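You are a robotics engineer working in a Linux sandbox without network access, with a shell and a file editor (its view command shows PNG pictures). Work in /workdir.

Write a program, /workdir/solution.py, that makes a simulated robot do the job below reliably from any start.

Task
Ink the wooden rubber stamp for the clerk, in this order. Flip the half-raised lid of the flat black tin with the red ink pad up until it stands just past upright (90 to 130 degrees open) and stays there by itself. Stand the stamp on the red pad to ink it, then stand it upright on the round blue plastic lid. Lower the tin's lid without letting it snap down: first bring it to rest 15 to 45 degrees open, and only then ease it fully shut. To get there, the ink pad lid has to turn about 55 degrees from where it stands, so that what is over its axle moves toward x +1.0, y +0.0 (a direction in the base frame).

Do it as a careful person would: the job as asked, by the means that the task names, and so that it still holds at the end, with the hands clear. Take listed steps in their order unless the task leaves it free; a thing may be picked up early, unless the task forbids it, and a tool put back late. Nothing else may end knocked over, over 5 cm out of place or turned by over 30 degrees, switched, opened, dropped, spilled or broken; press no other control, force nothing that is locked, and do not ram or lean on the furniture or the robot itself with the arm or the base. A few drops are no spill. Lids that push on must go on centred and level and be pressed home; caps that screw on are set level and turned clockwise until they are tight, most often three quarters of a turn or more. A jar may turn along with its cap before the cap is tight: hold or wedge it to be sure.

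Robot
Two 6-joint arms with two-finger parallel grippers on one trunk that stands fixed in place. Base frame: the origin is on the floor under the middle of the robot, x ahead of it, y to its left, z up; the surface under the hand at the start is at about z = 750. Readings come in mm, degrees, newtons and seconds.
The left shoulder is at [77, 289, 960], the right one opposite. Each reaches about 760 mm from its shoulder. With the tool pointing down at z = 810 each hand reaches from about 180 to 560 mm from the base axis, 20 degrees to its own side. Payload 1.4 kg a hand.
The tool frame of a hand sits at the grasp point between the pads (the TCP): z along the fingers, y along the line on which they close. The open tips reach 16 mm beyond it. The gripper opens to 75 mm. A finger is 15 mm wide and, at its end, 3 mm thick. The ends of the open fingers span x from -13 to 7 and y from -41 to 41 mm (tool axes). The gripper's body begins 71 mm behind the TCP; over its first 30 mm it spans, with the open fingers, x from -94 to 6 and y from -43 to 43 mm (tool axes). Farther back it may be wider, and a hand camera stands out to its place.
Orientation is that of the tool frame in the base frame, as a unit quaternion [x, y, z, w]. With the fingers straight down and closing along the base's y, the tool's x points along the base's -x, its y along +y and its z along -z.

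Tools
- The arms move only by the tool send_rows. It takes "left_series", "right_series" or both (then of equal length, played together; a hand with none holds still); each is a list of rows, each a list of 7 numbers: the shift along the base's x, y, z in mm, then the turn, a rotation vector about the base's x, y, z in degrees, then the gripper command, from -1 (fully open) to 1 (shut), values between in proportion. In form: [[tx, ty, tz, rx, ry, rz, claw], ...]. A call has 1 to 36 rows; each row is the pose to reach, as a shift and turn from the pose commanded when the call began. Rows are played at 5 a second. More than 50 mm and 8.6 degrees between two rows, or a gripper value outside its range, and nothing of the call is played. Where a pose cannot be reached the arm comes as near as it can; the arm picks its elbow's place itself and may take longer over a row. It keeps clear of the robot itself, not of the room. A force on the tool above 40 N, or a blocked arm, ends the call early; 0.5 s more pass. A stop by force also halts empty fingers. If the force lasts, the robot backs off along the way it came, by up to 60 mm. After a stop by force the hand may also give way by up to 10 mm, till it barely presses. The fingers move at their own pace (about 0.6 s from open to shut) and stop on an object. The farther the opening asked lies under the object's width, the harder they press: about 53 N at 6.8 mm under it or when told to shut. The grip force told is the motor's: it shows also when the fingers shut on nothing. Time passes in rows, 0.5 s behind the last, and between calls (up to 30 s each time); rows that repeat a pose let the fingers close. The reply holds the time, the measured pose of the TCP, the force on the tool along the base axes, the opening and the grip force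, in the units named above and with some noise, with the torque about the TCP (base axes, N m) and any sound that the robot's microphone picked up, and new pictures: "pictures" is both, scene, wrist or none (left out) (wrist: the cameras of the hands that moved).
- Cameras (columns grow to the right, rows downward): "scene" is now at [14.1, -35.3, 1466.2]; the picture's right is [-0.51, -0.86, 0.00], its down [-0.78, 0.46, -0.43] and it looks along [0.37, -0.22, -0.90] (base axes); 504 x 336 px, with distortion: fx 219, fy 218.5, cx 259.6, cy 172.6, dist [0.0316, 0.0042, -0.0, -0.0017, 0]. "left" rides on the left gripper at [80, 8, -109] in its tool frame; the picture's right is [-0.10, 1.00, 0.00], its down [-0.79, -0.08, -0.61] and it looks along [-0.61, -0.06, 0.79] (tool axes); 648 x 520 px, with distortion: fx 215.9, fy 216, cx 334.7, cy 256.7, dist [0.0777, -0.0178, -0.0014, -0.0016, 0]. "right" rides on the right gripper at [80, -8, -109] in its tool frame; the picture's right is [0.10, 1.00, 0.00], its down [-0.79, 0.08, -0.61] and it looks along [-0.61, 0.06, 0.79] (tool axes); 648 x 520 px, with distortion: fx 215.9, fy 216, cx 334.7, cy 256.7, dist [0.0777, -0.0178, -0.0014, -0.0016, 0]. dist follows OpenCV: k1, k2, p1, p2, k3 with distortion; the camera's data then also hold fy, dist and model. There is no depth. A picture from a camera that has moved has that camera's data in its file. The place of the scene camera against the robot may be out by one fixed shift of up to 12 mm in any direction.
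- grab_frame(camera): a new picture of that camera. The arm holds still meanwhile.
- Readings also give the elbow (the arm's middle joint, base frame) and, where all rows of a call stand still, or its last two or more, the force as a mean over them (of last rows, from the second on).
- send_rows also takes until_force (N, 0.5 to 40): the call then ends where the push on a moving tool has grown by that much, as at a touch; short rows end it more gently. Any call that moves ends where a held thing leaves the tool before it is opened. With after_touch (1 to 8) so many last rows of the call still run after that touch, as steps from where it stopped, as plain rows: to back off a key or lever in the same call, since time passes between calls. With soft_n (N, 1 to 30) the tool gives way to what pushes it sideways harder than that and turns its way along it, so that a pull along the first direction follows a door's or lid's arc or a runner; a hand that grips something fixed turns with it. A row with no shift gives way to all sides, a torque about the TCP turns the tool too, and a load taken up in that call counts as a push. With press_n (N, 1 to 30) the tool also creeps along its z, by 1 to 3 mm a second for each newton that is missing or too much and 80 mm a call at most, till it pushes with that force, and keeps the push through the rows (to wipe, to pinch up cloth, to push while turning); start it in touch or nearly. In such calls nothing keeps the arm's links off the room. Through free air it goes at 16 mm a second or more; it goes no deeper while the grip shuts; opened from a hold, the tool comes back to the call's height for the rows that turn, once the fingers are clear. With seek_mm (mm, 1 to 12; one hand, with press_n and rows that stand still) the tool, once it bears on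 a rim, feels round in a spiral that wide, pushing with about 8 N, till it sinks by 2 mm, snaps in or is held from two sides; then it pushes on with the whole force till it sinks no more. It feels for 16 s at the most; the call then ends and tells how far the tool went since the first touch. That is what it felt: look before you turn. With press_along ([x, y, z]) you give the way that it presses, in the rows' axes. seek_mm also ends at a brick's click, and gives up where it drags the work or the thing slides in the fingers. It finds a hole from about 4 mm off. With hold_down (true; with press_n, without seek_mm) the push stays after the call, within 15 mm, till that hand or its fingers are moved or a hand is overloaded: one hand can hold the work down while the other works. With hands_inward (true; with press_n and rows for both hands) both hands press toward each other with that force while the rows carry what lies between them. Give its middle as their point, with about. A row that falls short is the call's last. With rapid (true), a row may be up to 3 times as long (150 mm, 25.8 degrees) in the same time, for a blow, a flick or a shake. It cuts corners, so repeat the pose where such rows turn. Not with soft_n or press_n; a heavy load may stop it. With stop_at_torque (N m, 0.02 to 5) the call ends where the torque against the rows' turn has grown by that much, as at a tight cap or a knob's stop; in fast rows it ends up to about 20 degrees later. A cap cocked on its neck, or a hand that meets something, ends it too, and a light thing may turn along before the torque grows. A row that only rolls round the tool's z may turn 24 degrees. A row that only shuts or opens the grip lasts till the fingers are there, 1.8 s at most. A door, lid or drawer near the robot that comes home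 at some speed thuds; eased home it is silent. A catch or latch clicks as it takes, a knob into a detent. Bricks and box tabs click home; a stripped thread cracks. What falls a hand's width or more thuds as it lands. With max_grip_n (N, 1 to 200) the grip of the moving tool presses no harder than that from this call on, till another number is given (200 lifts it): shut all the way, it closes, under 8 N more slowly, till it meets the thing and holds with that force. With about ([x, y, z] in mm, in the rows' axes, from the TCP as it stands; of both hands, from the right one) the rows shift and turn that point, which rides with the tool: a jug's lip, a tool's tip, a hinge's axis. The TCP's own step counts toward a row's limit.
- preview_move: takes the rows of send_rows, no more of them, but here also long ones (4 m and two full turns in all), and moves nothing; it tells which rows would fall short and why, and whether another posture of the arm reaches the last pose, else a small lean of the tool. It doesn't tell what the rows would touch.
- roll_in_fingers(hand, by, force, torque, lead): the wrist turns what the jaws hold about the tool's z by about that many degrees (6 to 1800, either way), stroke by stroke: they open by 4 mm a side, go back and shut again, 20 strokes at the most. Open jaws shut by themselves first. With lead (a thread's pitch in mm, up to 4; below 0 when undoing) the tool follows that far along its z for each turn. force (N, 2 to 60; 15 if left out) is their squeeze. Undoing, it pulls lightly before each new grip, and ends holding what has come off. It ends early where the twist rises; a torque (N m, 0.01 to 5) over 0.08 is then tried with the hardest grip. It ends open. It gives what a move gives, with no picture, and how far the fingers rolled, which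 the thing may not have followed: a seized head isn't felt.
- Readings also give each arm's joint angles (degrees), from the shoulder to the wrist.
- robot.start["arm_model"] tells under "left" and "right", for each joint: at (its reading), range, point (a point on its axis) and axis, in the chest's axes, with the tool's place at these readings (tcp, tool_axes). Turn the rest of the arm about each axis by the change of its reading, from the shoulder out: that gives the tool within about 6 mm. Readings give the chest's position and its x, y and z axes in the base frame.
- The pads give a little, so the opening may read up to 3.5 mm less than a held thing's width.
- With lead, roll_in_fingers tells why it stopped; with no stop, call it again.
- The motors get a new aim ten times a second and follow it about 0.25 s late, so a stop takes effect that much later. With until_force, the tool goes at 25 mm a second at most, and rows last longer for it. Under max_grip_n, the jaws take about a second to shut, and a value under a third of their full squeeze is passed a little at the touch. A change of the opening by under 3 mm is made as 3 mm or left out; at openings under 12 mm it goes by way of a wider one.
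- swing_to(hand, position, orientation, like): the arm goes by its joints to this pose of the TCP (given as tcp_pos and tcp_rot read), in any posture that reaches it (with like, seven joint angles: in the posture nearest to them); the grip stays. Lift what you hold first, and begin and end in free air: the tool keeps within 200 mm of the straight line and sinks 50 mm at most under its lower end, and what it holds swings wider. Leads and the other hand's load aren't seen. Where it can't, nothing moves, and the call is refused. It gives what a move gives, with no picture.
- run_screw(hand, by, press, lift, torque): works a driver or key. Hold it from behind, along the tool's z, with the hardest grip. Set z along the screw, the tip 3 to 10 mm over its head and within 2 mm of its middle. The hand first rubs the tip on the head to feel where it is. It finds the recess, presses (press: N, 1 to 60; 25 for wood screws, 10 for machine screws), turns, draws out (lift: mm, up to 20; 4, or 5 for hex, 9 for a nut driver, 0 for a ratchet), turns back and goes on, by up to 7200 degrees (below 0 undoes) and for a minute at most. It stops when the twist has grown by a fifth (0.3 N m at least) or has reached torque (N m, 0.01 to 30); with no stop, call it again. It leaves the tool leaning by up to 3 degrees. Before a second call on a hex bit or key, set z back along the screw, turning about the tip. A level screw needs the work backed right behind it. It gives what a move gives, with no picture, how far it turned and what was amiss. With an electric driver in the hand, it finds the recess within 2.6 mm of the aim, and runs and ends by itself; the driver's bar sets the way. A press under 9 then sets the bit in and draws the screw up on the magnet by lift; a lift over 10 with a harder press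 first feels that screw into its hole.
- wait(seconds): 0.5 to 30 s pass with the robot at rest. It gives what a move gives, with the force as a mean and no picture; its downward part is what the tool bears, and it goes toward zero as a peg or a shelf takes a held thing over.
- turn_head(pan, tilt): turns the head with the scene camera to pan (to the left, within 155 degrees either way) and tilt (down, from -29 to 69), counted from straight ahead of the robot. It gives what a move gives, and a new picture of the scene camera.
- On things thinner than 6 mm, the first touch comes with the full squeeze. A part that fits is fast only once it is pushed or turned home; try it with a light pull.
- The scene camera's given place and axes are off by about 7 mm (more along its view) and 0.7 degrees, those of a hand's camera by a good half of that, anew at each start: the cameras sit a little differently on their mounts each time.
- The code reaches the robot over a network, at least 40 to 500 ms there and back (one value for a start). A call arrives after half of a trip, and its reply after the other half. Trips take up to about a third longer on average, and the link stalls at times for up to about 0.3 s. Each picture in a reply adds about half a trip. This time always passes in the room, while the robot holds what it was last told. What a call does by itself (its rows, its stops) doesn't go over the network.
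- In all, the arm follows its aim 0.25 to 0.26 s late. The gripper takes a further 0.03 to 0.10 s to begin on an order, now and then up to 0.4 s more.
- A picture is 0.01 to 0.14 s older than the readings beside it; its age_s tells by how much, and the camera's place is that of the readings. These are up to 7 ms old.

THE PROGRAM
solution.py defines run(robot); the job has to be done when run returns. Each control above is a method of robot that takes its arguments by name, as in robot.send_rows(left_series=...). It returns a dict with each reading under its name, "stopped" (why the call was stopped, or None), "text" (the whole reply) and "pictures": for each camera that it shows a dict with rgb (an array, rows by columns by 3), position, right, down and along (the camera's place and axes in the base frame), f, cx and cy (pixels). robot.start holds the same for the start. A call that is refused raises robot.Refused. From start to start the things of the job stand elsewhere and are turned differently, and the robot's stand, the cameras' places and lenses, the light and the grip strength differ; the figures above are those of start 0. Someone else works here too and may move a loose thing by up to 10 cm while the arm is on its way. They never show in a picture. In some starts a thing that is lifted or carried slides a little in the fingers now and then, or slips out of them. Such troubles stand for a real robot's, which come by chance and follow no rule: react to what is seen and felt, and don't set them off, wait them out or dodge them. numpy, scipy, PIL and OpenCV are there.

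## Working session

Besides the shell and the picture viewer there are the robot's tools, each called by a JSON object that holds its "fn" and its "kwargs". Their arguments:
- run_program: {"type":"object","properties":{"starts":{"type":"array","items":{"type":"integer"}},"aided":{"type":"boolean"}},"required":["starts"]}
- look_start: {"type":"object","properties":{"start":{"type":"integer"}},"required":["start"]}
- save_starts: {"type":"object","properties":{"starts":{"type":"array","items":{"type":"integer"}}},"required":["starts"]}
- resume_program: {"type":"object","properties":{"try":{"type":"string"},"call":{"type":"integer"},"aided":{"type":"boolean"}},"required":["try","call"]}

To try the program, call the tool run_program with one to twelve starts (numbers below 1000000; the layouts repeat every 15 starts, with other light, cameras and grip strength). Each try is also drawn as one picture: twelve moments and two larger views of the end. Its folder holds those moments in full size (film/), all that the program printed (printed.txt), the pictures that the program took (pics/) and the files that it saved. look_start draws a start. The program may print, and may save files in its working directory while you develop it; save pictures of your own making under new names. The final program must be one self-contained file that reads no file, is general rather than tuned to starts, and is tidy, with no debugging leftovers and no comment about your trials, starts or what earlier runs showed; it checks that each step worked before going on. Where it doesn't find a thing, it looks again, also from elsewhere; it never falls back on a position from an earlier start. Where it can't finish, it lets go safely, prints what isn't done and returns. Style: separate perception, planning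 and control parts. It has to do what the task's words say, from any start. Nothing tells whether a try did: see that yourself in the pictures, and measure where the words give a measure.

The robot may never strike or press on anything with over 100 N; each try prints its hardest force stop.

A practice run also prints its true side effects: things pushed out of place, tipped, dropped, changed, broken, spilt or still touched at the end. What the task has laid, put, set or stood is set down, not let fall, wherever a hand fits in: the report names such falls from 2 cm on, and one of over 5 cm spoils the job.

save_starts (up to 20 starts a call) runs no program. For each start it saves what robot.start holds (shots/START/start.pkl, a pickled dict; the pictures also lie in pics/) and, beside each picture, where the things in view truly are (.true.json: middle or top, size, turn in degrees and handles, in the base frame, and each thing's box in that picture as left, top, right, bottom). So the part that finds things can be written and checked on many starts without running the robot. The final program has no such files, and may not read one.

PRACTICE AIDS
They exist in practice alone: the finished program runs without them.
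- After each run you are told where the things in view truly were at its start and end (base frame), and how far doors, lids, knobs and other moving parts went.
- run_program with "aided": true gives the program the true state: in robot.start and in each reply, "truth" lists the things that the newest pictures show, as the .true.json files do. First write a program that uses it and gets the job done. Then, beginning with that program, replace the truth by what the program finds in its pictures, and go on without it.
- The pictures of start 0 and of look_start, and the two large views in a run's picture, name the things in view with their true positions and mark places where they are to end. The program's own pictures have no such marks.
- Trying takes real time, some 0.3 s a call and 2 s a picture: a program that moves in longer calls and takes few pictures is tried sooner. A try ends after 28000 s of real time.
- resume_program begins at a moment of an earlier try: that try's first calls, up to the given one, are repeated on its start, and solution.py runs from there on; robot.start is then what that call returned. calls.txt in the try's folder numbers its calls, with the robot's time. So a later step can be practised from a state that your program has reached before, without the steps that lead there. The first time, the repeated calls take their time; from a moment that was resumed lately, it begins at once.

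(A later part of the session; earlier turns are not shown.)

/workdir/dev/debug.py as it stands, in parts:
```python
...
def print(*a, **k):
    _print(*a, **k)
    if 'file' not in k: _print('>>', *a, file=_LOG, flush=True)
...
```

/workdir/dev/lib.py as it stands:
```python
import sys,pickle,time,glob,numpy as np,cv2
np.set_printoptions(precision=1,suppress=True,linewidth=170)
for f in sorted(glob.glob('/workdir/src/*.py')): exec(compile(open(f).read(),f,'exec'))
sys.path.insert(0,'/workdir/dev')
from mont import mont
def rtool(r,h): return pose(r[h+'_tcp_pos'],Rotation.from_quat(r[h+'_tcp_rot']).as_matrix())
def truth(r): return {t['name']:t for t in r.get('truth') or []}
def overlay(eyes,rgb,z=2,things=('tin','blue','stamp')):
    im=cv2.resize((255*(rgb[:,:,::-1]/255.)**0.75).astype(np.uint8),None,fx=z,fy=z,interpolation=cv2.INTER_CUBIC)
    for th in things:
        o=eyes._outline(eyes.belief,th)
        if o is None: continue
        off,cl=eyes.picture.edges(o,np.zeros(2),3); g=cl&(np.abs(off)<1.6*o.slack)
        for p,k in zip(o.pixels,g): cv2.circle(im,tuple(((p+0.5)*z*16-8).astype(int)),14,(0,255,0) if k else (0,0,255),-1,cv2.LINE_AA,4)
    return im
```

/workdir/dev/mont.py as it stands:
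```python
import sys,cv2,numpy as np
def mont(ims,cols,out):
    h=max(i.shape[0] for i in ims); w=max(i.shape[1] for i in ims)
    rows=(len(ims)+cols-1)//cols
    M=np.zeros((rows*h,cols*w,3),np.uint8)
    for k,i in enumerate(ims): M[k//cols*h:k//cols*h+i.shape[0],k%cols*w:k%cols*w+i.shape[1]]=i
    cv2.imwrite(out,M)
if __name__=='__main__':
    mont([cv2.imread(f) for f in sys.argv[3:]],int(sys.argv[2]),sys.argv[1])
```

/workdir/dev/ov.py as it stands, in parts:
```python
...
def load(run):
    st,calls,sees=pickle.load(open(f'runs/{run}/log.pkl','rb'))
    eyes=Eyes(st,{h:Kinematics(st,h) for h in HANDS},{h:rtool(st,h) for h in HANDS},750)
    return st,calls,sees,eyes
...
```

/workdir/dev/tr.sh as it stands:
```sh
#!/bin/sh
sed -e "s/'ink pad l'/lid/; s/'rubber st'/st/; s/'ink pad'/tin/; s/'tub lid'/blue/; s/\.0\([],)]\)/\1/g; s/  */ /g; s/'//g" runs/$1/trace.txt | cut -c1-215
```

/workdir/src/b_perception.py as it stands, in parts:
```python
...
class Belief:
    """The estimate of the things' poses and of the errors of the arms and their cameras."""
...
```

{"fn": "run_program", "kwargs": {"starts": [15,16,17,18,19,20,22,23], "aided": true}}

```text
start 15: the program ran to its end; ended at 214 s after 97 calls; force stops 0; side effects: none; picture: runs/016_start15/film.png
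truly, at the start (base frame, mm): ink pad lid middle [441.0, 50.0, 796.0], turned to 54.9 degrees (shut 0.0, open 180.0); rubber stamp middle [574.0, -168.0, 789.0], turned -83.0 degrees; ink pad middle [420.0, 50.0, 757.0], turned -90.0 degrees; tub lid middle [350.0, -150.0, 755.0], turned -90.0 degrees; large envelope middle [523.0, 307.0, 826.0], its own corners [[355.0, 384.0, 826.0], [389.0, 178.0, 826.0], [691.0, 229.0, 826.0], [656.0, 435.0, 826.0]], 100% lying open; stiff large envelope middle [523.0, 305.0, 824.0], turned -82.0 degrees; stiff large envelope middle [522.0, 300.0, 820.0], turned -82.0 degrees; stiff large envelope middle [524.0, 300.0, 821.0], turned -82.0 degrees; stiff large envelope middle [521.0, 306.0, 823.0], turned -82.0 degrees; stiff large envelope middle [520.0, 304.0, 819.0], turned -82.0 degrees; stiff large envelope middle [521.0, 302.0, 817.0], turned -82.0 degrees; stiff large envelope middle [521.0, 302.0, 816.0], turned -82.0 degrees; large envelope middle [529.0, 305.0, 827.0], its own corners [[361.0, 383.0, 829.0], [396.0, 177.0, 827.0], [697.0, 227.0, 829.0], [663.0, 433.0, 826.0]], 100% lying open; stiff large envelope middle [521.0, 306.0, 815.0], turned -82.0 degrees; stiff large envelope middle [521.0, 306.0, 813.0], turned -82.0 degrees; stiff large envelope middle [517.0, 313.0, 809.0], turned -82.0 degrees
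truly, at the end (base frame, mm): ink pad lid middle [420.0, 50.0, 769.0], turned to -0.0 degrees (shut 0.0, open 180.0); rubber stamp middle [350.0, -151.0, 800.0], turned -98.0 degrees; ink pad middle [420.0, 50.0, 757.0], turned -90.0 degrees; tub lid middle [350.0, -150.0, 755.0], turned -90.0 degrees; large envelope middle [523.0, 307.0, 826.0], its own corners [[355.0, 384.0, 826.0], [389.0, 178.0, 826.0], [691.0, 229.0, 826.0], [656.0, 435.0, 826.0]], 100% lying open; stiff large envelope middle [521.0, 306.0, 823.0], turned -82.0 degrees; stiff large envelope middle [523.0, 305.0, 824.0], turned -82.0 degrees; stiff large envelope middle [520.0, 304.0, 819.0], turned -82.0 degrees; stiff large envelope middle [522.0, 300.0, 820.0], turned -82.0 degrees; stiff large envelope middle [524.0, 300.0, 821.0], turned -82.0 degrees; stiff large envelope middle [521.0, 302.0, 817.0], turned -82.0 degrees; stiff large envelope middle [517.0, 313.0, 809.0], turned -82.0 degrees; stiff large envelope middle [521.0, 302.0, 816.0], turned -82.0 degrees; stiff large envelope middle [521.0, 306.0, 815.0], turned -82.0 degrees; stiff large envelope middle [516.0, 314.0, 808.0], turned -82.0 degrees; stiff large envelope middle [518.0, 314.0, 811.0], turned -82.0 degrees
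truly, parts that move: ink pad lid turns from 0 (shut) to 180 (open) degrees: 54.9 at the start, -0 to 104.4 on the way, -0 at the end; desk drawer slides from 0 (shut) to 320 (open) mm: 21 at the start, 21 to 21 on the way, 21 at the end
Done.

start 16: the program ran to its end; ended at 184 s after 90 calls; force stops 0; side effects: none; picture: runs/016_start16/film.png
truly, at the start (base frame, mm): ink pad lid middle [441.0, 150.0, 796.0], turned to 54.9 degrees (shut 0.0, open 180.0); rubber stamp middle [516.0, -66.0, 789.0], turned 51.0 degrees; ink pad middle [420.0, 150.0, 757.0], turned -90.0 degrees; tub lid middle [350.0, -50.0, 755.0], turned -90.0 degrees; large envelope middle [523.0, 407.0, 826.0], its own corners [[355.0, 484.0, 826.0], [389.0, 278.0, 826.0], [691.0, 329.0, 826.0], [656.0, 535.0, 826.0]], 100% lying open; stiff large envelope middle [523.0, 405.0, 824.0], turned -82.0 degrees; stiff large envelope middle [521.0, 406.0, 823.0], turned -82.0 degrees; stiff large envelope middle [522.0, 400.0, 820.0], turned -82.0 degrees; stiff large envelope middle [524.0, 400.0, 821.0], turned -82.0 degrees; stiff large envelope middle [520.0, 404.0, 819.0], turned -82.0 degrees; stiff large envelope middle [521.0, 402.0, 817.0], turned -82.0 degrees; stiff large envelope middle [521.0, 402.0, 816.0], turned -82.0 degrees; large envelope middle [529.0, 405.0, 827.0], its own corners [[361.0, 483.0, 829.0], [396.0, 277.0, 827.0], [697.0, 327.0, 829.0], [663.0, 533.0, 826.0]], 100% lying open; stiff large envelope middle [521.0, 406.0, 815.0], turned -82.0 degrees; stiff large envelope middle [521.0, 406.0, 813.0], turned -82.0 degrees; stiff large envelope middle [517.0, 413.0, 809.0], turned -82.0 degrees
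truly, at the end (base frame, mm): ink pad lid middle [421.0, 150.0, 769.0], turned to -0.0 degrees (shut 0.0, open 180.0); rubber stamp middle [349.0, -52.0, 800.0], turned 56.0 degrees; ink pad middle [421.0, 150.0, 757.0], turned -90.0 degrees; tub lid middle [350.0, -50.0, 755.0], turned -90.0 degrees; large envelope middle [523.0, 407.0, 826.0], its own corners [[355.0, 484.0, 826.0], [389.0, 278.0, 826.0], [691.0, 329.0, 826.0], [656.0, 535.0, 826.0]], 100% lying open; stiff large envelope middle [521.0, 406.0, 823.0], turned -82.0 degrees; stiff large envelope middle [523.0, 405.0, 824.0], turned -82.0 degrees; stiff large envelope middle [520.0, 404.0, 819.0], turned -82.0 degrees; stiff large envelope middle [522.0, 400.0, 820.0], turned -82.0 degrees; stiff large envelope middle [524.0, 400.0, 821.0], turned -82.0 degrees; stiff large envelope middle [521.0, 402.0, 817.0], turned -82.0 degrees; stiff large envelope middle [521.0, 402.0, 816.0], turned -82.0 degrees; stiff large envelope middle [521.0, 406.0, 815.0], turned -82.0 degrees; large envelope middle [529.0, 405.0, 827.0], its own corners [[361.0, 483.0, 829.0], [396.0, 277.0, 827.0], [697.0, 327.0, 829.0], [663.0, 533.0, 826.0]], 100% lying open; stiff large envelope middle [521.0, 406.0, 813.0], turned -82.0 degrees; stiff large envelope middle [517.0, 413.0, 809.0], turned -82.0 degrees
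truly, parts that move: ink pad lid turns from 0 (shut) to 180 (open) degrees: 54.9 at the start, -0 to 105.5 on the way, -0 at the end; desk drawer slides from 0 (shut) to 320 (open) mm: 21 at the start, 21 to 21 on the way, 21 at the end
Done.

start 17: the program ran to its end; ended at 202 s after 98 calls; force stops 0; side effects: none; picture: runs/016_start17/film.png
truly, at the start (base frame, mm): ink pad lid middle [491.0, 150.0, 796.0], turned to 54.9 degrees (shut 0.0, open 180.0); rubber stamp middle [644.0, -21.0, 789.0], turned 98.0 degrees; ink pad middle [470.0, 150.0, 757.0], turned -90.0 degrees; tub lid middle [400.0, -50.0, 755.0], turned -90.0 degrees; stiff large envelope middle [572.0, 400.0, 820.0], turned -82.0 degrees; stiff large envelope middle [574.0, 400.0, 821.0], turned -82.0 degrees; stiff large envelope middle [573.0, 405.0, 824.0], turned -82.0 degrees; large envelope middle [573.0, 407.0, 826.0], its own corners [[405.0, 484.0, 826.0], [439.0, 278.0, 826.0], [741.0, 329.0, 826.0], [706.0, 535.0, 826.0]], 100% lying open; stiff large envelope middle [571.0, 406.0, 823.0], turned -82.0 degrees; stiff large envelope middle [570.0, 404.0, 819.0], turned -82.0 degrees; stiff large envelope middle [571.0, 402.0, 817.0], turned -82.0 degrees; stiff large envelope middle [571.0, 402.0, 816.0], turned -82.0 degrees; large envelope middle [579.0, 405.0, 827.0], its own corners [[411.0, 483.0, 829.0], [446.0, 277.0, 827.0], [747.0, 327.0, 829.0], [713.0, 533.0, 826.0]], 100% lying open; stiff large envelope middle [571.0, 406.0, 815.0], turned -82.0 degrees; stiff large envelope middle [571.0, 406.0, 813.0], turned -82.0 degrees; stiff large envelope middle [567.0, 413.0, 809.0], turned -82.0 degrees
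truly, at the end (base frame, mm): ink pad lid middle [471.0, 149.0, 769.0], turned to -0.0 degrees (shut 0.0, open 180.0); rubber stamp middle [398.0, -52.0, 800.0], turned 64.0 degrees; ink pad middle [471.0, 149.0, 757.0], turned -90.0 degrees; tub lid middle [400.0, -50.0, 755.0], turned -90.0 degrees; stiff large envelope middle [571.0, 406.0, 823.0], turned -82.0 degrees; large envelope middle [573.0, 407.0, 826.0], its own corners [[405.0, 484.0, 826.0], [439.0, 278.0, 826.0], [741.0, 329.0, 826.0], [706.0, 535.0, 826.0]], 100% lying open; stiff large envelope middle [573.0, 405.0, 824.0], turned -82.0 degrees; stiff large envelope middle [570.0, 404.0, 819.0], turned -82.0 degrees; stiff large envelope middle [572.0, 400.0, 820.0], turned -82.0 degrees; stiff large envelope middle [574.0, 400.0, 821.0], turned -82.0 degrees; stiff large envelope middle [571.0, 402.0, 817.0], turned -82.0 degrees; stiff large envelope middle [571.0, 402.0, 816.0], turned -82.0 degrees; stiff large envelope middle [571.0, 406.0, 815.0], turned -82.0 degrees; stiff large envelope middle [571.0, 406.0, 813.0], turned -82.0 degrees; stiff large envelope middle [567.0, 413.0, 809.0], turned -82.0 degrees; stiff large envelope middle [566.0, 414.0, 808.0], turned -82.0 degrees
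truly, parts that move: ink pad lid turns from 0 (shut) to 180 (open) degrees: 54.9 at the start, -0 to 105.8 on the way, -0 at the end; desk drawer slides from 0 (shut) to 320 (open) mm: 21 at the start, 21 to 21 on the way, 21 at the end
Done.

start 18: the program ran to its end; ended at 198 s after 102 calls; force stops 0; side effects: none; picture: runs/016_start18/film.png
truly, at the start (base frame, mm): ink pad lid middle [441.0, 100.0, 796.0], turned to 54.9 degrees (shut 0.0, open 180.0); rubber stamp middle [460.0, -16.0, 789.0], turned 158.0 degrees; ink pad middle [420.0, 100.0, 757.0], turned -90.0 degrees; tub lid middle [350.0, -100.0, 755.0], turned -90.0 degrees; stiff large envelope middle [522.0, 350.0, 820.0], turned -82.0 degrees; stiff large envelope middle [524.0, 350.0, 821.0], turned -82.0 degrees; stiff large envelope middle [523.0, 355.0, 824.0], turned -82.0 degrees; large envelope middle [523.0, 357.0, 826.0], its own corners [[355.0, 434.0, 826.0], [389.0, 228.0, 826.0], [691.0, 279.0, 826.0], [656.0, 485.0, 826.0]], 100% lying open; stiff large envelope middle [521.0, 356.0, 823.0], turned -82.0 degrees; stiff large envelope middle [520.0, 354.0, 819.0], turned -82.0 degrees; stiff large envelope middle [521.0, 352.0, 817.0], turned -82.0 degrees; stiff large envelope middle [521.0, 352.0, 816.0], turned -82.0 degrees; large envelope middle [529.0, 355.0, 827.0], its own corners [[361.0, 433.0, 829.0], [396.0, 227.0, 827.0], [697.0, 277.0, 829.0], [663.0, 483.0, 826.0]], 100% lying open; stiff large envelope middle [521.0, 356.0, 815.0], turned -82.0 degrees; stiff large envelope middle [521.0, 356.0, 813.0], turned -82.0 degrees; stiff large envelope middle [517.0, 363.0, 809.0], turned -82.0 degrees
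truly, at the end (base frame, mm): ink pad lid middle [485.0, 105.0, 769.0], turned to -0.0 degrees (shut 0.0, open 180.0); rubber stamp middle [347.0, -98.0, 800.0], turned 73.0 degrees; ink pad middle [485.0, 105.0, 757.0], turned -85.0 degrees; tub lid middle [350.0, -100.0, 755.0], turned -90.0 degrees; large envelope middle [523.0, 357.0, 826.0], its own corners [[355.0, 434.0, 826.0], [389.0, 228.0, 826.0], [691.0, 279.0, 826.0], [656.0, 485.0, 826.0]], 100% lying open; stiff large envelope middle [521.0, 356.0, 823.0], turned -82.0 degrees; stiff large envelope middle [523.0, 355.0, 824.0], turned -82.0 degrees; stiff large envelope middle [520.0, 354.0, 819.0], turned -82.0 degrees; stiff large envelope middle [522.0, 350.0, 820.0], turned -82.0 degrees; stiff large envelope middle [524.0, 350.0, 821.0], turned -82.0 degrees; stiff large envelope middle [521.0, 352.0, 817.0], turned -82.0 degrees; stiff large envelope middle [521.0, 352.0, 816.0], turned -82.0 degrees; stiff large envelope middle [517.0, 363.0, 809.0], turned -82.0 degrees; large envelope middle [529.0, 355.0, 827.0], its own corners [[361.0, 433.0, 829.0], [396.0, 227.0, 827.0], [697.0, 277.0, 829.0], [663.0, 483.0, 826.0]], 100% lying open; stiff large envelope middle [521.0, 356.0, 813.0], turned -82.0 degrees; stiff large envelope middle [516.0, 364.0, 808.0], turned -82.0 degrees
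truly, parts that move: ink pad lid turns from 0 (shut) to 180 (open) degrees: 54.9 at the start, -0 to 107.4 on the way, -0 at the end; desk drawer slides from 0 (shut) to 320 (open) mm: 21 at the start, 21 to 21 on the way, 21 at the end
Trouble: the tin has been moved
Done.

start 19: the program ran to its end; ended at 218 s after 97 calls; force stops 0; side effects: none; picture: runs/016_start19/film.png
truly, at the start (base frame, mm): ink pad lid middle [541.0, 50.0, 796.0], turned to 54.9 degrees (shut 0.0, open 180.0); rubber stamp middle [625.0, -200.0, 789.0], turned -24.0 degrees; ink pad middle [520.0, 50.0, 757.0], turned -90.0 degrees; tub lid middle [450.0, -150.0, 755.0], turned -90.0 degrees; desk drawer middle [531.0, -33.0, 613.0], slid to 21.0 (shut 0.0, open 320.0); stiff large envelope middle [621.0, 306.0, 823.0], turned -82.0 degrees; stiff large envelope middle [622.0, 300.0, 820.0], turned -82.0 degrees; large envelope middle [623.0, 307.0, 826.0], its own corners [[455.0, 384.0, 826.0], [489.0, 178.0, 826.0], [791.0, 229.0, 826.0], [756.0, 435.0, 826.0]], 100% lying open; stiff large envelope middle [620.0, 304.0, 819.0], turned -82.0 degrees; stiff large envelope middle [623.0, 305.0, 824.0], turned -82.0 degrees; stiff large envelope middle [624.0, 300.0, 821.0], turned -82.0 degrees; stiff large envelope middle [621.0, 302.0, 817.0], turned -82.0 degrees; stiff large envelope middle [621.0, 302.0, 816.0], turned -82.0 degrees; stiff large envelope middle [621.0, 306.0, 815.0], turned -82.0 degrees; stiff large envelope middle [621.0, 306.0, 813.0], turned -82.0 degrees; large envelope middle [629.0, 305.0, 827.0], its own corners [[461.0, 383.0, 829.0], [496.0, 177.0, 827.0], [797.0, 227.0, 829.0], [763.0, 433.0, 826.0]], 100% lying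 open
truly, at the end (base frame, mm): ink pad lid middle [521.0, 50.0, 769.0], turned to -0.0 degrees (shut 0.0, open 180.0); rubber stamp middle [448.0, -151.0, 800.0], turned 64.0 degrees; ink pad middle [521.0, 50.0, 757.0], turned -90.0 degrees; tub lid middle [450.0, -150.0, 755.0], turned -90.0 degrees; stiff large envelope middle [621.0, 306.0, 823.0], turned -82.0 degrees; large envelope middle [623.0, 307.0, 826.0], its own corners [[455.0, 384.0, 826.0], [489.0, 178.0, 826.0], [791.0, 229.0, 826.0], [756.0, 435.0, 826.0]], 100% lying open; stiff large envelope middle [623.0, 305.0, 824.0], turned -82.0 degrees; stiff large envelope middle [620.0, 304.0, 819.0], turned -82.0 degrees; stiff large envelope middle [617.0, 313.0, 809.0], turned -82.0 degrees; stiff large envelope middle [616.0, 314.0, 808.0], turned -82.0 degrees; stiff large envelope middle [622.0, 300.0, 820.0], turned -82.0 degrees; stiff large envelope middle [618.0, 314.0, 811.0], turned -82.0 degrees; stiff large envelope middle [621.0, 302.0, 817.0], turned -82.0 degrees; stiff large envelope middle [616.0, 314.0, 807.0], turned -82.0 degrees; stiff large envelope middle [621.0, 302.0, 816.0], turned -82.0 degrees; stiff large envelope middle [624.0, 300.0, 821.0], turned -82.0 degrees
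truly, parts that move: ink pad lid turns from 0 (shut) to 180 (open) degrees: 54.9 at the start, -0 to 105.9 on the way, -0 at the end; desk drawer slides from 0 (shut) to 320 (open) mm: 21 at the start, 21 to 21 on the way, 21 at the end
Done.

start 20: the program ran to its end; ended at 153 s after 70 calls; force stops 0; side effects: none; picture: runs/016_start20/film.png
truly, at the start (base frame, mm): ink pad lid middle [541.0, 150.0, 796.0], turned to 54.9 degrees (shut 0.0, open 180.0); rubber stamp middle [611.0, 83.0, 789.0], turned 110.0 degrees; ink pad middle [520.0, 150.0, 757.0], turned -90.0 degrees; tub lid middle [450.0, -50.0, 755.0], turned -90.0 degrees; stiff large envelope middle [622.0, 400.0, 820.0], turned -82.0 degrees; stiff large envelope middle [624.0, 400.0, 821.0], turned -82.0 degrees; stiff large envelope middle [620.0, 404.0, 819.0], turned -82.0 degrees; stiff large envelope middle [621.0, 406.0, 823.0], turned -82.0 degrees; stiff large envelope middle [623.0, 405.0, 824.0], turned -82.0 degrees; stiff large envelope middle [621.0, 402.0, 817.0], turned -82.0 degrees; large envelope middle [623.0, 407.0, 826.0], its own corners [[455.0, 484.0, 826.0], [489.0, 278.0, 826.0], [791.0, 329.0, 826.0], [756.0, 535.0, 826.0]], 100% lying open; stiff large envelope middle [621.0, 402.0, 816.0], turned -82.0 degrees; stiff large envelope middle [621.0, 406.0, 815.0], turned -82.0 degrees; stiff large envelope middle [621.0, 406.0, 813.0], turned -82.0 degrees; large envelope middle [629.0, 405.0, 827.0], its own corners [[461.0, 483.0, 829.0], [496.0, 277.0, 827.0], [797.0, 327.0, 829.0], [763.0, 533.0, 826.0]], 100% lying open; stiff large envelope middle [617.0, 413.0, 809.0], turned -82.0 degrees
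truly, at the end (base frame, mm): ink pad lid middle [574.0, 150.0, 796.0], turned to 105.3 degrees (shut 0.0, open 180.0); rubber stamp middle [611.0, 83.0, 789.0], turned 110.0 degrees; ink pad middle [521.0, 150.0, 757.0], turned -90.0 degrees; tub lid middle [450.0, -50.0, 755.0], turned -90.0 degrees; stiff large envelope middle [621.0, 406.0, 823.0], turned -82.0 degrees; large envelope middle [623.0, 407.0, 826.0], its own corners [[455.0, 484.0, 826.0], [489.0, 278.0, 826.0], [791.0, 329.0, 826.0], [756.0, 535.0, 826.0]], 100% lying open; stiff large envelope middle [620.0, 404.0, 819.0], turned -82.0 degrees; stiff large envelope middle [623.0, 405.0, 824.0], turned -82.0 degrees; stiff large envelope middle [624.0, 400.0, 821.0], turned -82.0 degrees; stiff large envelope middle [621.0, 402.0, 816.0], turned -82.0 degrees; large envelope middle [482.0, -592.0, 750.0], its own corners [[372.0, -741.0, 750.0], [581.0, -749.0, 750.0], [592.0, -443.0, 750.0], [383.0, -436.0, 750.0]], 100% lying open; stiff large envelope middle [617.0, 413.0, 809.0], turned -82.0 degrees; stiff large envelope middle [616.0, 414.0, 808.0], turned -82.0 degrees; stiff large envelope middle [618.0, 414.0, 811.0], turned -82.0 degrees; stiff large envelope middle [614.0, 411.0, 800.0], turned -83.0 degrees; large envelope middle [629.0, 405.0, 827.0], its own corners [[461.0, 483.0, 829.0], [496.0, 277.0, 827.0], [797.0, 327.0, 829.0], [763.0, 533.0, 826.0]], 100% lying open
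truly, parts that move: ink pad lid turns from 0 (shut) to 180 (open) degrees: 54.9 at the start, 54.9 to 105.3 on the way, 105.3 at the end; desk drawer slides from 0 (shut) to 320 (open) mm: 21 at the start, 21 to 21 on the way, 21 at the end
Trouble: the stamp is out of sight
Trouble: the stamp is out of sight
Trouble: the stamp is out of sight
Trouble: the stamp is out of sight
Trouble: the stamp is out of sight
Trouble: the stamp is out of sight
Trouble: the stamp is out of sight
Trouble: the stamp is out of sight
Not done: stand the stamp on the pad; stand the stamp on the blue lid; lower the lid part way; shut the lid; see that the stamp still stands on the blue lid

start 22: the program ran to its end; ended at 191 s after 97 calls; force stops 0; side effects: none; picture: runs/016_start22/film.png
truly, at the start (base frame, mm): ink pad lid middle [491.0, 50.0, 796.0], turned to 54.9 degrees (shut 0.0, open 180.0); rubber stamp middle [599.0, -131.0, 789.0], turned 155.0 degrees; ink pad middle [470.0, 50.0, 757.0], turned -90.0 degrees; tub lid middle [400.0, -150.0, 755.0], turned -90.0 degrees; stiff large envelope middle [572.0, 300.0, 820.0], turned -82.0 degrees; stiff large envelope middle [571.0, 306.0, 823.0], turned -82.0 degrees; stiff large envelope middle [573.0, 305.0, 824.0], turned -82.0 degrees; large envelope middle [573.0, 307.0, 826.0], its own corners [[405.0, 384.0, 826.0], [439.0, 178.0, 826.0], [741.0, 229.0, 826.0], [706.0, 435.0, 826.0]], 100% lying open; stiff large envelope middle [570.0, 304.0, 819.0], turned -82.0 degrees; stiff large envelope middle [574.0, 300.0, 821.0], turned -82.0 degrees; stiff large envelope middle [571.0, 302.0, 817.0], turned -82.0 degrees; stiff large envelope middle [571.0, 302.0, 816.0], turned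 -82.0 degrees; stiff large envelope middle [571.0, 306.0, 815.0], turned -82.0 degrees; stiff large envelope middle [571.0, 306.0, 813.0], turned -82.0 degrees; large envelope middle [579.0, 305.0, 827.0], its own corners [[411.0, 383.0, 829.0], [446.0, 177.0, 827.0], [747.0, 227.0, 829.0], [713.0, 433.0, 826.0]], 100% lying open; stiff large envelope middle [567.0, 313.0, 809.0], turned -82.0 degrees
truly, at the end (base frame, mm): ink pad lid middle [494.0, 4.0, 769.0], turned to -0.0 degrees (shut 0.0, open 180.0); rubber stamp middle [397.0, -151.0, 800.0], turned 95.0 degrees; ink pad middle [494.0, 4.0, 757.0], turned -87.0 degrees; tub lid middle [400.0, -150.0, 755.0], turned -90.0 degrees; large envelope middle [573.0, 307.0, 826.0], its own corners [[405.0, 384.0, 826.0], [439.0, 178.0, 826.0], [741.0, 229.0, 826.0], [706.0, 435.0, 826.0]], 100% lying open; stiff large envelope middle [571.0, 306.0, 823.0], turned -82.0 degrees; stiff large envelope middle [573.0, 305.0, 824.0], turned -82.0 degrees; stiff large envelope middle [570.0, 304.0, 819.0], turned -82.0 degrees; stiff large envelope middle [572.0, 300.0, 820.0], turned -82.0 degrees; stiff large envelope middle [567.0, 313.0, 809.0], turned -82.0 degrees; stiff large envelope middle [574.0, 300.0, 821.0], turned -82.0 degrees; stiff large envelope middle [571.0, 302.0, 817.0], turned -82.0 degrees; stiff large envelope middle [566.0, 314.0, 808.0], turned -82.0 degrees; stiff large envelope middle [568.0, 314.0, 811.0], turned -82.0 degrees; stiff large envelope middle [571.0, 302.0, 816.0], turned -82.0 degrees; stiff large envelope middle [566.0, 314.0, 807.0], turned -82.0 degrees
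truly, parts that move: ink pad lid turns from 0 (shut) to 180 (open) degrees: 54.9 at the start, -0 to 106.2 on the way, -0 at the end; desk drawer slides from 0 (shut) to 320 (open) mm: 21 at the start, 21 to 21 on the way, 21 at the end
Trouble: the tin has been moved
Done.

start 23: the program ran to its end; ended at 198 s after 91 calls; force stops 0; side effects: none; picture: runs/016_start23/film.png
truly, at the start (base frame, mm): ink pad lid middle [441.0, 100.0, 796.0], turned to 54.9 degrees (shut 0.0, open 180.0); rubber stamp middle [522.0, -55.0, 789.0], turned 35.0 degrees; ink pad middle [420.0, 100.0, 757.0], turned -90.0 degrees; tub lid middle [350.0, -100.0, 755.0], turned -90.0 degrees; stiff large envelope middle [522.0, 351.0, 820.0], turned -82.0 degrees; stiff large envelope middle [521.0, 356.0, 823.0], turned -82.0 degrees; stiff large envelope middle [523.0, 355.0, 824.0], turned -82.0 degrees; large envelope middle [523.0, 357.0, 826.0], its own corners [[354.0, 434.0, 826.0], [389.0, 228.0, 826.0], [691.0, 279.0, 826.0], [656.0, 485.0, 826.0]], 100% lying open; stiff large envelope middle [524.0, 350.0, 821.0], turned -82.0 degrees; stiff large envelope middle [520.0, 354.0, 819.0], turned -82.0 degrees; stiff large envelope middle [521.0, 352.0, 817.0], turned -82.0 degrees; stiff large envelope middle [521.0, 352.0, 816.0], turned -82.0 degrees; stiff large envelope middle [521.0, 357.0, 815.0], turned -82.0 degrees; stiff large envelope middle [521.0, 356.0, 813.0], turned -82.0 degrees; large envelope middle [529.0, 355.0, 827.0], its own corners [[361.0, 433.0, 829.0], [396.0, 227.0, 827.0], [697.0, 277.0, 829.0], [663.0, 483.0, 826.0]], 100% lying open; stiff large envelope middle [517.0, 363.0, 809.0], turned -82.0 degrees
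truly, at the end (base frame, mm): ink pad lid middle [420.0, 100.0, 769.0], turned to -0.0 degrees (shut 0.0, open 180.0); rubber stamp middle [348.0, -99.0, 800.0], turned 55.0 degrees; ink pad middle [420.0, 100.0, 757.0], turned -90.0 degrees; tub lid middle [350.0, -100.0, 755.0], turned -90.0 degrees; large envelope middle [523.0, 357.0, 826.0], its own corners [[354.0, 434.0, 826.0], [389.0, 228.0, 826.0], [691.0, 279.0, 826.0], [656.0, 485.0, 826.0]], 100% lying open; stiff large envelope middle [521.0, 356.0, 823.0], turned -82.0 degrees; stiff large envelope middle [523.0, 355.0, 824.0], turned -82.0 degrees; stiff large envelope middle [520.0, 354.0, 819.0], turned -82.0 degrees; stiff large envelope middle [522.0, 351.0, 820.0], turned -82.0 degrees; stiff large envelope middle [524.0, 350.0, 821.0], turned -82.0 degrees; stiff large envelope middle [521.0, 352.0, 817.0], turned -82.0 degrees; stiff large envelope middle [521.0, 352.0, 816.0], turned -82.0 degrees; stiff large envelope middle [521.0, 357.0, 815.0], turned -82.0 degrees; stiff large envelope middle [517.0, 363.0, 809.0], turned -82.0 degrees; large envelope middle [529.0, 355.0, 827.0], its own corners [[361.0, 433.0, 829.0], [396.0, 227.0, 827.0], [697.0, 277.0, 829.0], [663.0, 483.0, 826.0]], 100% lying open; stiff large envelope middle [521.0, 356.0, 813.0], turned -82.0 degrees
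truly, parts that move: ink pad lid turns from 0 (shut) to 180 (open) degrees: 54.9 at the start, -0 to 105.4 on the way, -0 at the end; desk drawer slides from 0 (shut) to 320 (open) mm: 21 at the start, 21 to 21 on the way, 21 at the end
Done.
```

```bash
cd /workdir; grep -e '!!' -e PEEK runs/016*/trace.txt | sed 's/runs.016_start//; s/.trace.txt//' | tr '\n' ';'; echo; dev/tr.sh 016_start20 | grep -v TRUE | sed -n 14,42p
```

```text
15:PEEK before -27.0 4.9;15:PEEK after  -0.0;16:PEEK before -24.5 4.4;16:PEEK after  -0.0;17:PEEK before 24.5 4.2;17:PEEK after  -0.0;18:PEEK before 11.0 1.7;18:PEEK after  -0.0;19:PEEK before -25.5 4.5;19:PEEK after  -0.0;22:PEEK before 25.0 5.1;22:PEEK after  -0.0;23:PEEK before -20.5 4.0;23:PEEK after  -0.0;
[11] 28s left follow [559.7 146.7 821.1] b-2 l45 miss [0.4 0.5 0.3] fr [74 50 38] sag [ 1 -9 -5] Fz 0.6 w 0.0
[12] 31s left follow [521.9 148.9 863.8] b-2 l45 miss [ 1.2 -0.5 2.5] fr [77 39 49] sag [ -3 -25 8] Fz -1.6 w 0.0
[14] SEE left 0.4s [blue, stamp, tin] [0.98/423/1, 0.82/31/0, 0.89/50/1] tab 749.4 tin [518.6 147.6 -2. 104. ] +-1.3 blue [440.5 -49.2] stamp None [605.6 78.1 812.4] yaw 107 tilt 0.1 
GRASP 2.1s left b-30 l35 56
[15] 38s left grip [522.2 150.2 863.6] b-2 l45 fr [77 39 49] sag [ -3 -25 8] Fz 0.1 w 55.6
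[16] 41s left follow [587.3 89.1 880.2] b-30 l36 miss [-2. 0.8 -2.8] fr [81 45 42] sag [ 1 -17 18] Fz 1.9 w 55.6
[17] SEE left 0.3s [blue, stamp, tin] [0.96/264/2, 0.95/93/6, 0.97/58/1] tab 749.4 tin [517.8 148.2 -2. 106.3] +-0.4 blue [440.7 -49.1] stamp None [606.2 78.2 812.1] yaw 108 tilt 0.1 
[18] 45s left follow [604.3 78.7 811.6] b-30 l35 miss [-0.3 0.7 -1.3] fr [80 35 51] sag [ 0 -3 6] Fz 0.7 w 55.6
[19] SEE left 0.7s [blue, tin] [0.97/423/4, 0.93/52/0, 0.53/25/0X, -] tab 749.3 tin [517.8 148.3 -2.1 105.4] +-0.5 blue [440.6 -49. ] stamp None [606.1 78.4 811.9] yaw 108 tilt 0.1 
>> Trouble: the stamp is out of sight
[20] 49s left follow [605.2 80.6 881.7] b-30 l34 miss [ 0. -0.6 2.6] fr [97 18 34] sag [-22 20 -16] Fz -1.5 w 55.6
[21] SEE left 0.3s [blue, stamp, tin] [0.93/192/6, 0.96/69/0, 0.97/63/0] tab 749.4 tin [518. 148.4 -2. 105.6] +-0.4 blue [441. -49.] stamp None [606.5 78.3 811.8] yaw 108 tilt 0.1 
GRASP 2.8s left b-30 l35 56
[22] 54s left grip [605.1 82. 880.7] b-30 l35 fr [97 18 34] sag [-22 20 -16] Fz 0.1 w 55.6
[23] 56s left follow [586.9 89.9 879.4] b-30 l35 miss [-0.8 0.2 -2.5] fr [88 18 25] sag [-10 13 -4] Fz -0.1 w 55.6
[24] SEE left 0.3s [blue, stamp, tin] [0.95/259/4, 0.96/93/3, 0.90/53/0] tab 749.4 tin [517.8 148.7 -1.9 106.2] +-0.4 blue [441.2 -48.8] stamp None [606.6 78.6 811.7] yaw 108 tilt 0.1 
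[25] 59s left follow [601.5 79.5 808.3] b-30 l34 miss [3. 0.4 1.7] fr [86 18 43] sag [-12 12 -28] Fz 1.8 w 55.6
[26] SEE left 0.4s [blue, tin] [0.97/428/6, 0.92/57/1, 0.46/21/0X, -] tab 749.4 tin [517.9 149. -1.9 105.5] +-0.5 blue [441.4 -48.5] stamp None [606.7 79. 811.7] yaw 108 tilt 0.1 
>> Trouble: the stamp is out of sight
[27] 63s left follow [602.3 82.1 882.7] b-30 l34 miss [ 1. -0.6 1.7] fr [90 19 36] sag [-17 11 -38] Fz -0.8 w 55.6
[28] SEE left 0.3s [blue, stamp, tin] [0.94/197/3, 0.95/73/0, 0.97/63/0] tab 749.4 tin [518. 149. -1.9 105.9] +-0.4 blue [441.6 -48.5] stamp None [607. 79. 811.6] yaw 108 tilt 0.1 
GRASP 2.3s left b-30 l35 56
[29] 68s left grip [601.1 83.4 879.3] b-30 l34 fr [90 19 36] sag [-17 11 -38] Fz -1.2 w 55.6
[30] 70s left follow [588.8 91.2 878.5] b-30 l35 miss [-2.1 -0.4 -1.9] fr [87 21 26] sag [-13 14 -24] Fz 0.1 w 55.6
[31] SEE left 0.3s [blue, stamp, tin] [0.96/262/3, 0.96/96/2, 0.92/54/0] tab 749.4 tin [517.9 149.3 -1.8 106.2] +-0.4 blue [441.8 -48.4] stamp None [607.1 79.2 811.5] yaw 108 tilt 0.1 
[32] 73s left follow [603.7 80.6 808.1] b-30 l35 miss [ 1.3 -0.2 1.8] fr [88 32 22] sag [-12 0 -19] Fz -0.6 w 55.6
[33] SEE left 0.4s [blue, tin] [0.96/431/3, 0.86/50/0, 0.45/20/0X, -] tab 749.4 tin [518. 149.5 -1.8 105.5] +-0.4 blue [441.9 -48.2] stamp None [607.2 79.5 811.6] yaw 108 tilt 0.1 
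>> Trouble: the stamp is out of sight
[34] 77s left follow [606.1 82.1 883.5] b-30 l35 miss [-1.1 -0.1 0.9] fr [98 19 19] sag [-26 17 -23] Fz -2.9 w 55.6
```

```bash
cd /workdir && python dev/ov.py 3 stamp 640 016_start20:17,19,26
```

```text
(no output)
```

View /workdir/view/m.png

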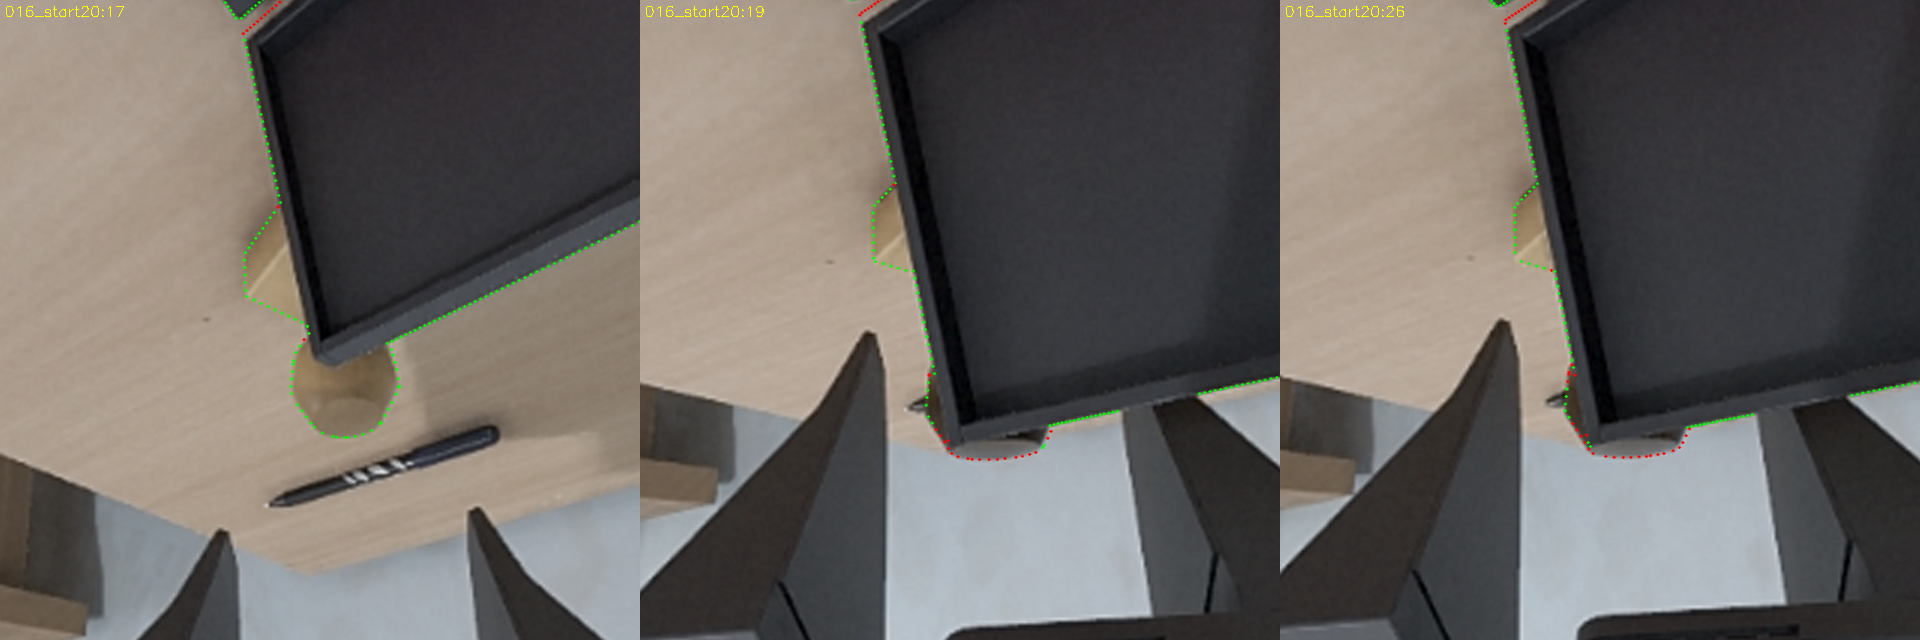

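```bash
cd /workdir && cat > dev/held.py <<'E'
exec(open('/workdir/dev/lib.py').read())
for pat in sys.argv[1:]:
  for f in sorted(glob.glob(f'runs/{pat}*/log.pkl')):
    st,calls,sees=pickle.load(open(f,'rb'))[:3]; out=[]
    for n,h,o,d in sees:
        b=Belief(750); b.__dict__.update(d)
        if b.holder==h:
            s=b.stamp; up=s[:3,2]; out.append(f'{n}:x{s[0,3]:.0f} z{s[2,3]:.0f} s{np.degrees(np.arctan2(up[0],-up[2])):.0f} w{o:.0f}')
    print(f.split('/')[1],' | '.join(out))
E
python dev/held.py 009 015 016; python - <<'E'
import pickle,numpy as np
st=pickle.load(open('/workdir/shots/0/start.pkl','rb'))
for h in('left','right'): print(h, st['arm_model'][h]['range'], st['arm_model'][h]['at'])
E
```

```text
009_start1 26:x-4 z0 s-35 w28 | 29:x-4 z-0 s-36 w28 | 47:x-2 z-0 s-20 w28 | 49:x-3 z1 s-20 w28
009_start2 39:x-0 z-0 s-56 w27 | 41:x-0 z0 s-56 w27 | 64:x-2 z-1 s-19 w28 | 66:x-3 z-0 s-20 w28
009_start3 26:x-4 z-1 s-20 w27 | 28:x-4 z-2 s-20 w27 | 46:x-2 z1 s-19 w28 | 48:x-4 z2 s-20 w28
009_start5 33:x-4 z-1 s-41 w27 | 35:x-4 z-1 s-39 w27 | 56:x-6 z-0 s-24 w28 | 58:x-7 z1 s-25 w28
009_start7 26:x-1 z-1 s-35 w27 | 28:x-0 z-2 s-34 w27 | 51:x-2 z-0 s-24 w27 | 53:x-3 z0 s-25 w27
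009_start8 24:x-3 z2 s-36 w28 | 26:x-1 z-0 s-35 w28 | 43:x-2 z1 s-19 w28 | 45:x-3 z2 s-20 w28
015_start10 27:x-2 z-1 s-24 w27 | 29:x-1 z-3 s-24 w27 | 50:x-3 z-2 s-19 w28 | 52:x-4 z-0 s-19 w28
015_start12 30:x-4 z-3 s-26 w27 | 32:x-4 z-4 s-25 w27 | 54:x-4 z0 s-25 w28 | 56:x-4 z-0 s-26 w28
015_start13 28:x-4 z1 s-54 w28 | 30:x-3 z-1 s-52 w28 | 51:x-2 z2 s-19 w28 | 53:x-3 z3 s-20 w28
015_start21 32:x-5 z-1 s-35 w27 | 34:x-4 z-1 s-34 w27 | 59:x-2 z1 s-18 w28 | 61:x-2 z1 s-19 w28
015_start26 27:x-2 z-2 s-45 w27 | 29:x-2 z-2 s-45 w27 | 51:x-5 z1 s-35 w28 | 53:x-5 z1 s-35 w28
015_start9 25:x-2 z1 s-25 w27 | 27:x-0 z-1 s-24 w27 | 45:x-3 z1 s-19 w28 | 47:x-4 z3 s-20 w28
016_start15 28:x-4 z-0 s-25 w28 | 30:x-3 z-2 s-24 w28 | 50:x-3 z-2 s-20 w27 | 52:x-4 z-2 s-20 w27
016_start16 26:x-2 z-1 s-36 w27 | 28:x-1 z-2 s-35 w27 | 48:x-5 z-0 s-19 w28 | 50:x-6 z-0 s-20 w28
016_start17 30:x-5 z-1 s-51 w27 | 34:x-4 z-1 s-50 w27 | 55:x-5 z-1 s-19 w28 | 57:x-7 z1 s-20 w28
016_start18 33:x-6 z0 s-21 w27 | 35:x-6 z-1 s-20 w27 | 55:x-3 z1 s-19 w28 | 57:x-4 z2 s-20 w28
016_start19 30:x-4 z0 s-40 w27 | 33:x-5 z-0 s-44 w27 | 51:x-1 z1 s-35 w28 | 53:x-1 z3 s-34 w28
016_start20 
016_start22 33:x-1 z-1 s-35 w27 | 35:x-1 z-2 s-34 w27 | 56:x-3 z1 s-25 w28 | 58:x-4 z2 s-25 w28
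016_start23 25:x-1 z4 s-36 w28 | 27:x-0 z2 s-36 w28 | 49:x-1 z1 s-20 w28 | 51:x-2 z1 s-20 w28
left [[-148.0, 173.0], [-88.0, 118.0], [0.0, 0.0], [2.0, 175.0], [-88.0, 88.0], [2.0, 178.0], [-118.0, 118.0]] [32.47, 18.21, 0.0, 83.82, 77.65, 89.55, 32.41]
right [[-148.0, 173.0], [-88.0, 118.0], [0.0, 0.0], [2.0, 175.0], [-88.0, 88.0], [2.0, 178.0], [-118.0, 118.0]] [29.44, 12.74, 0.0, 92.61, 74.24, 89.63, 29.44]
```

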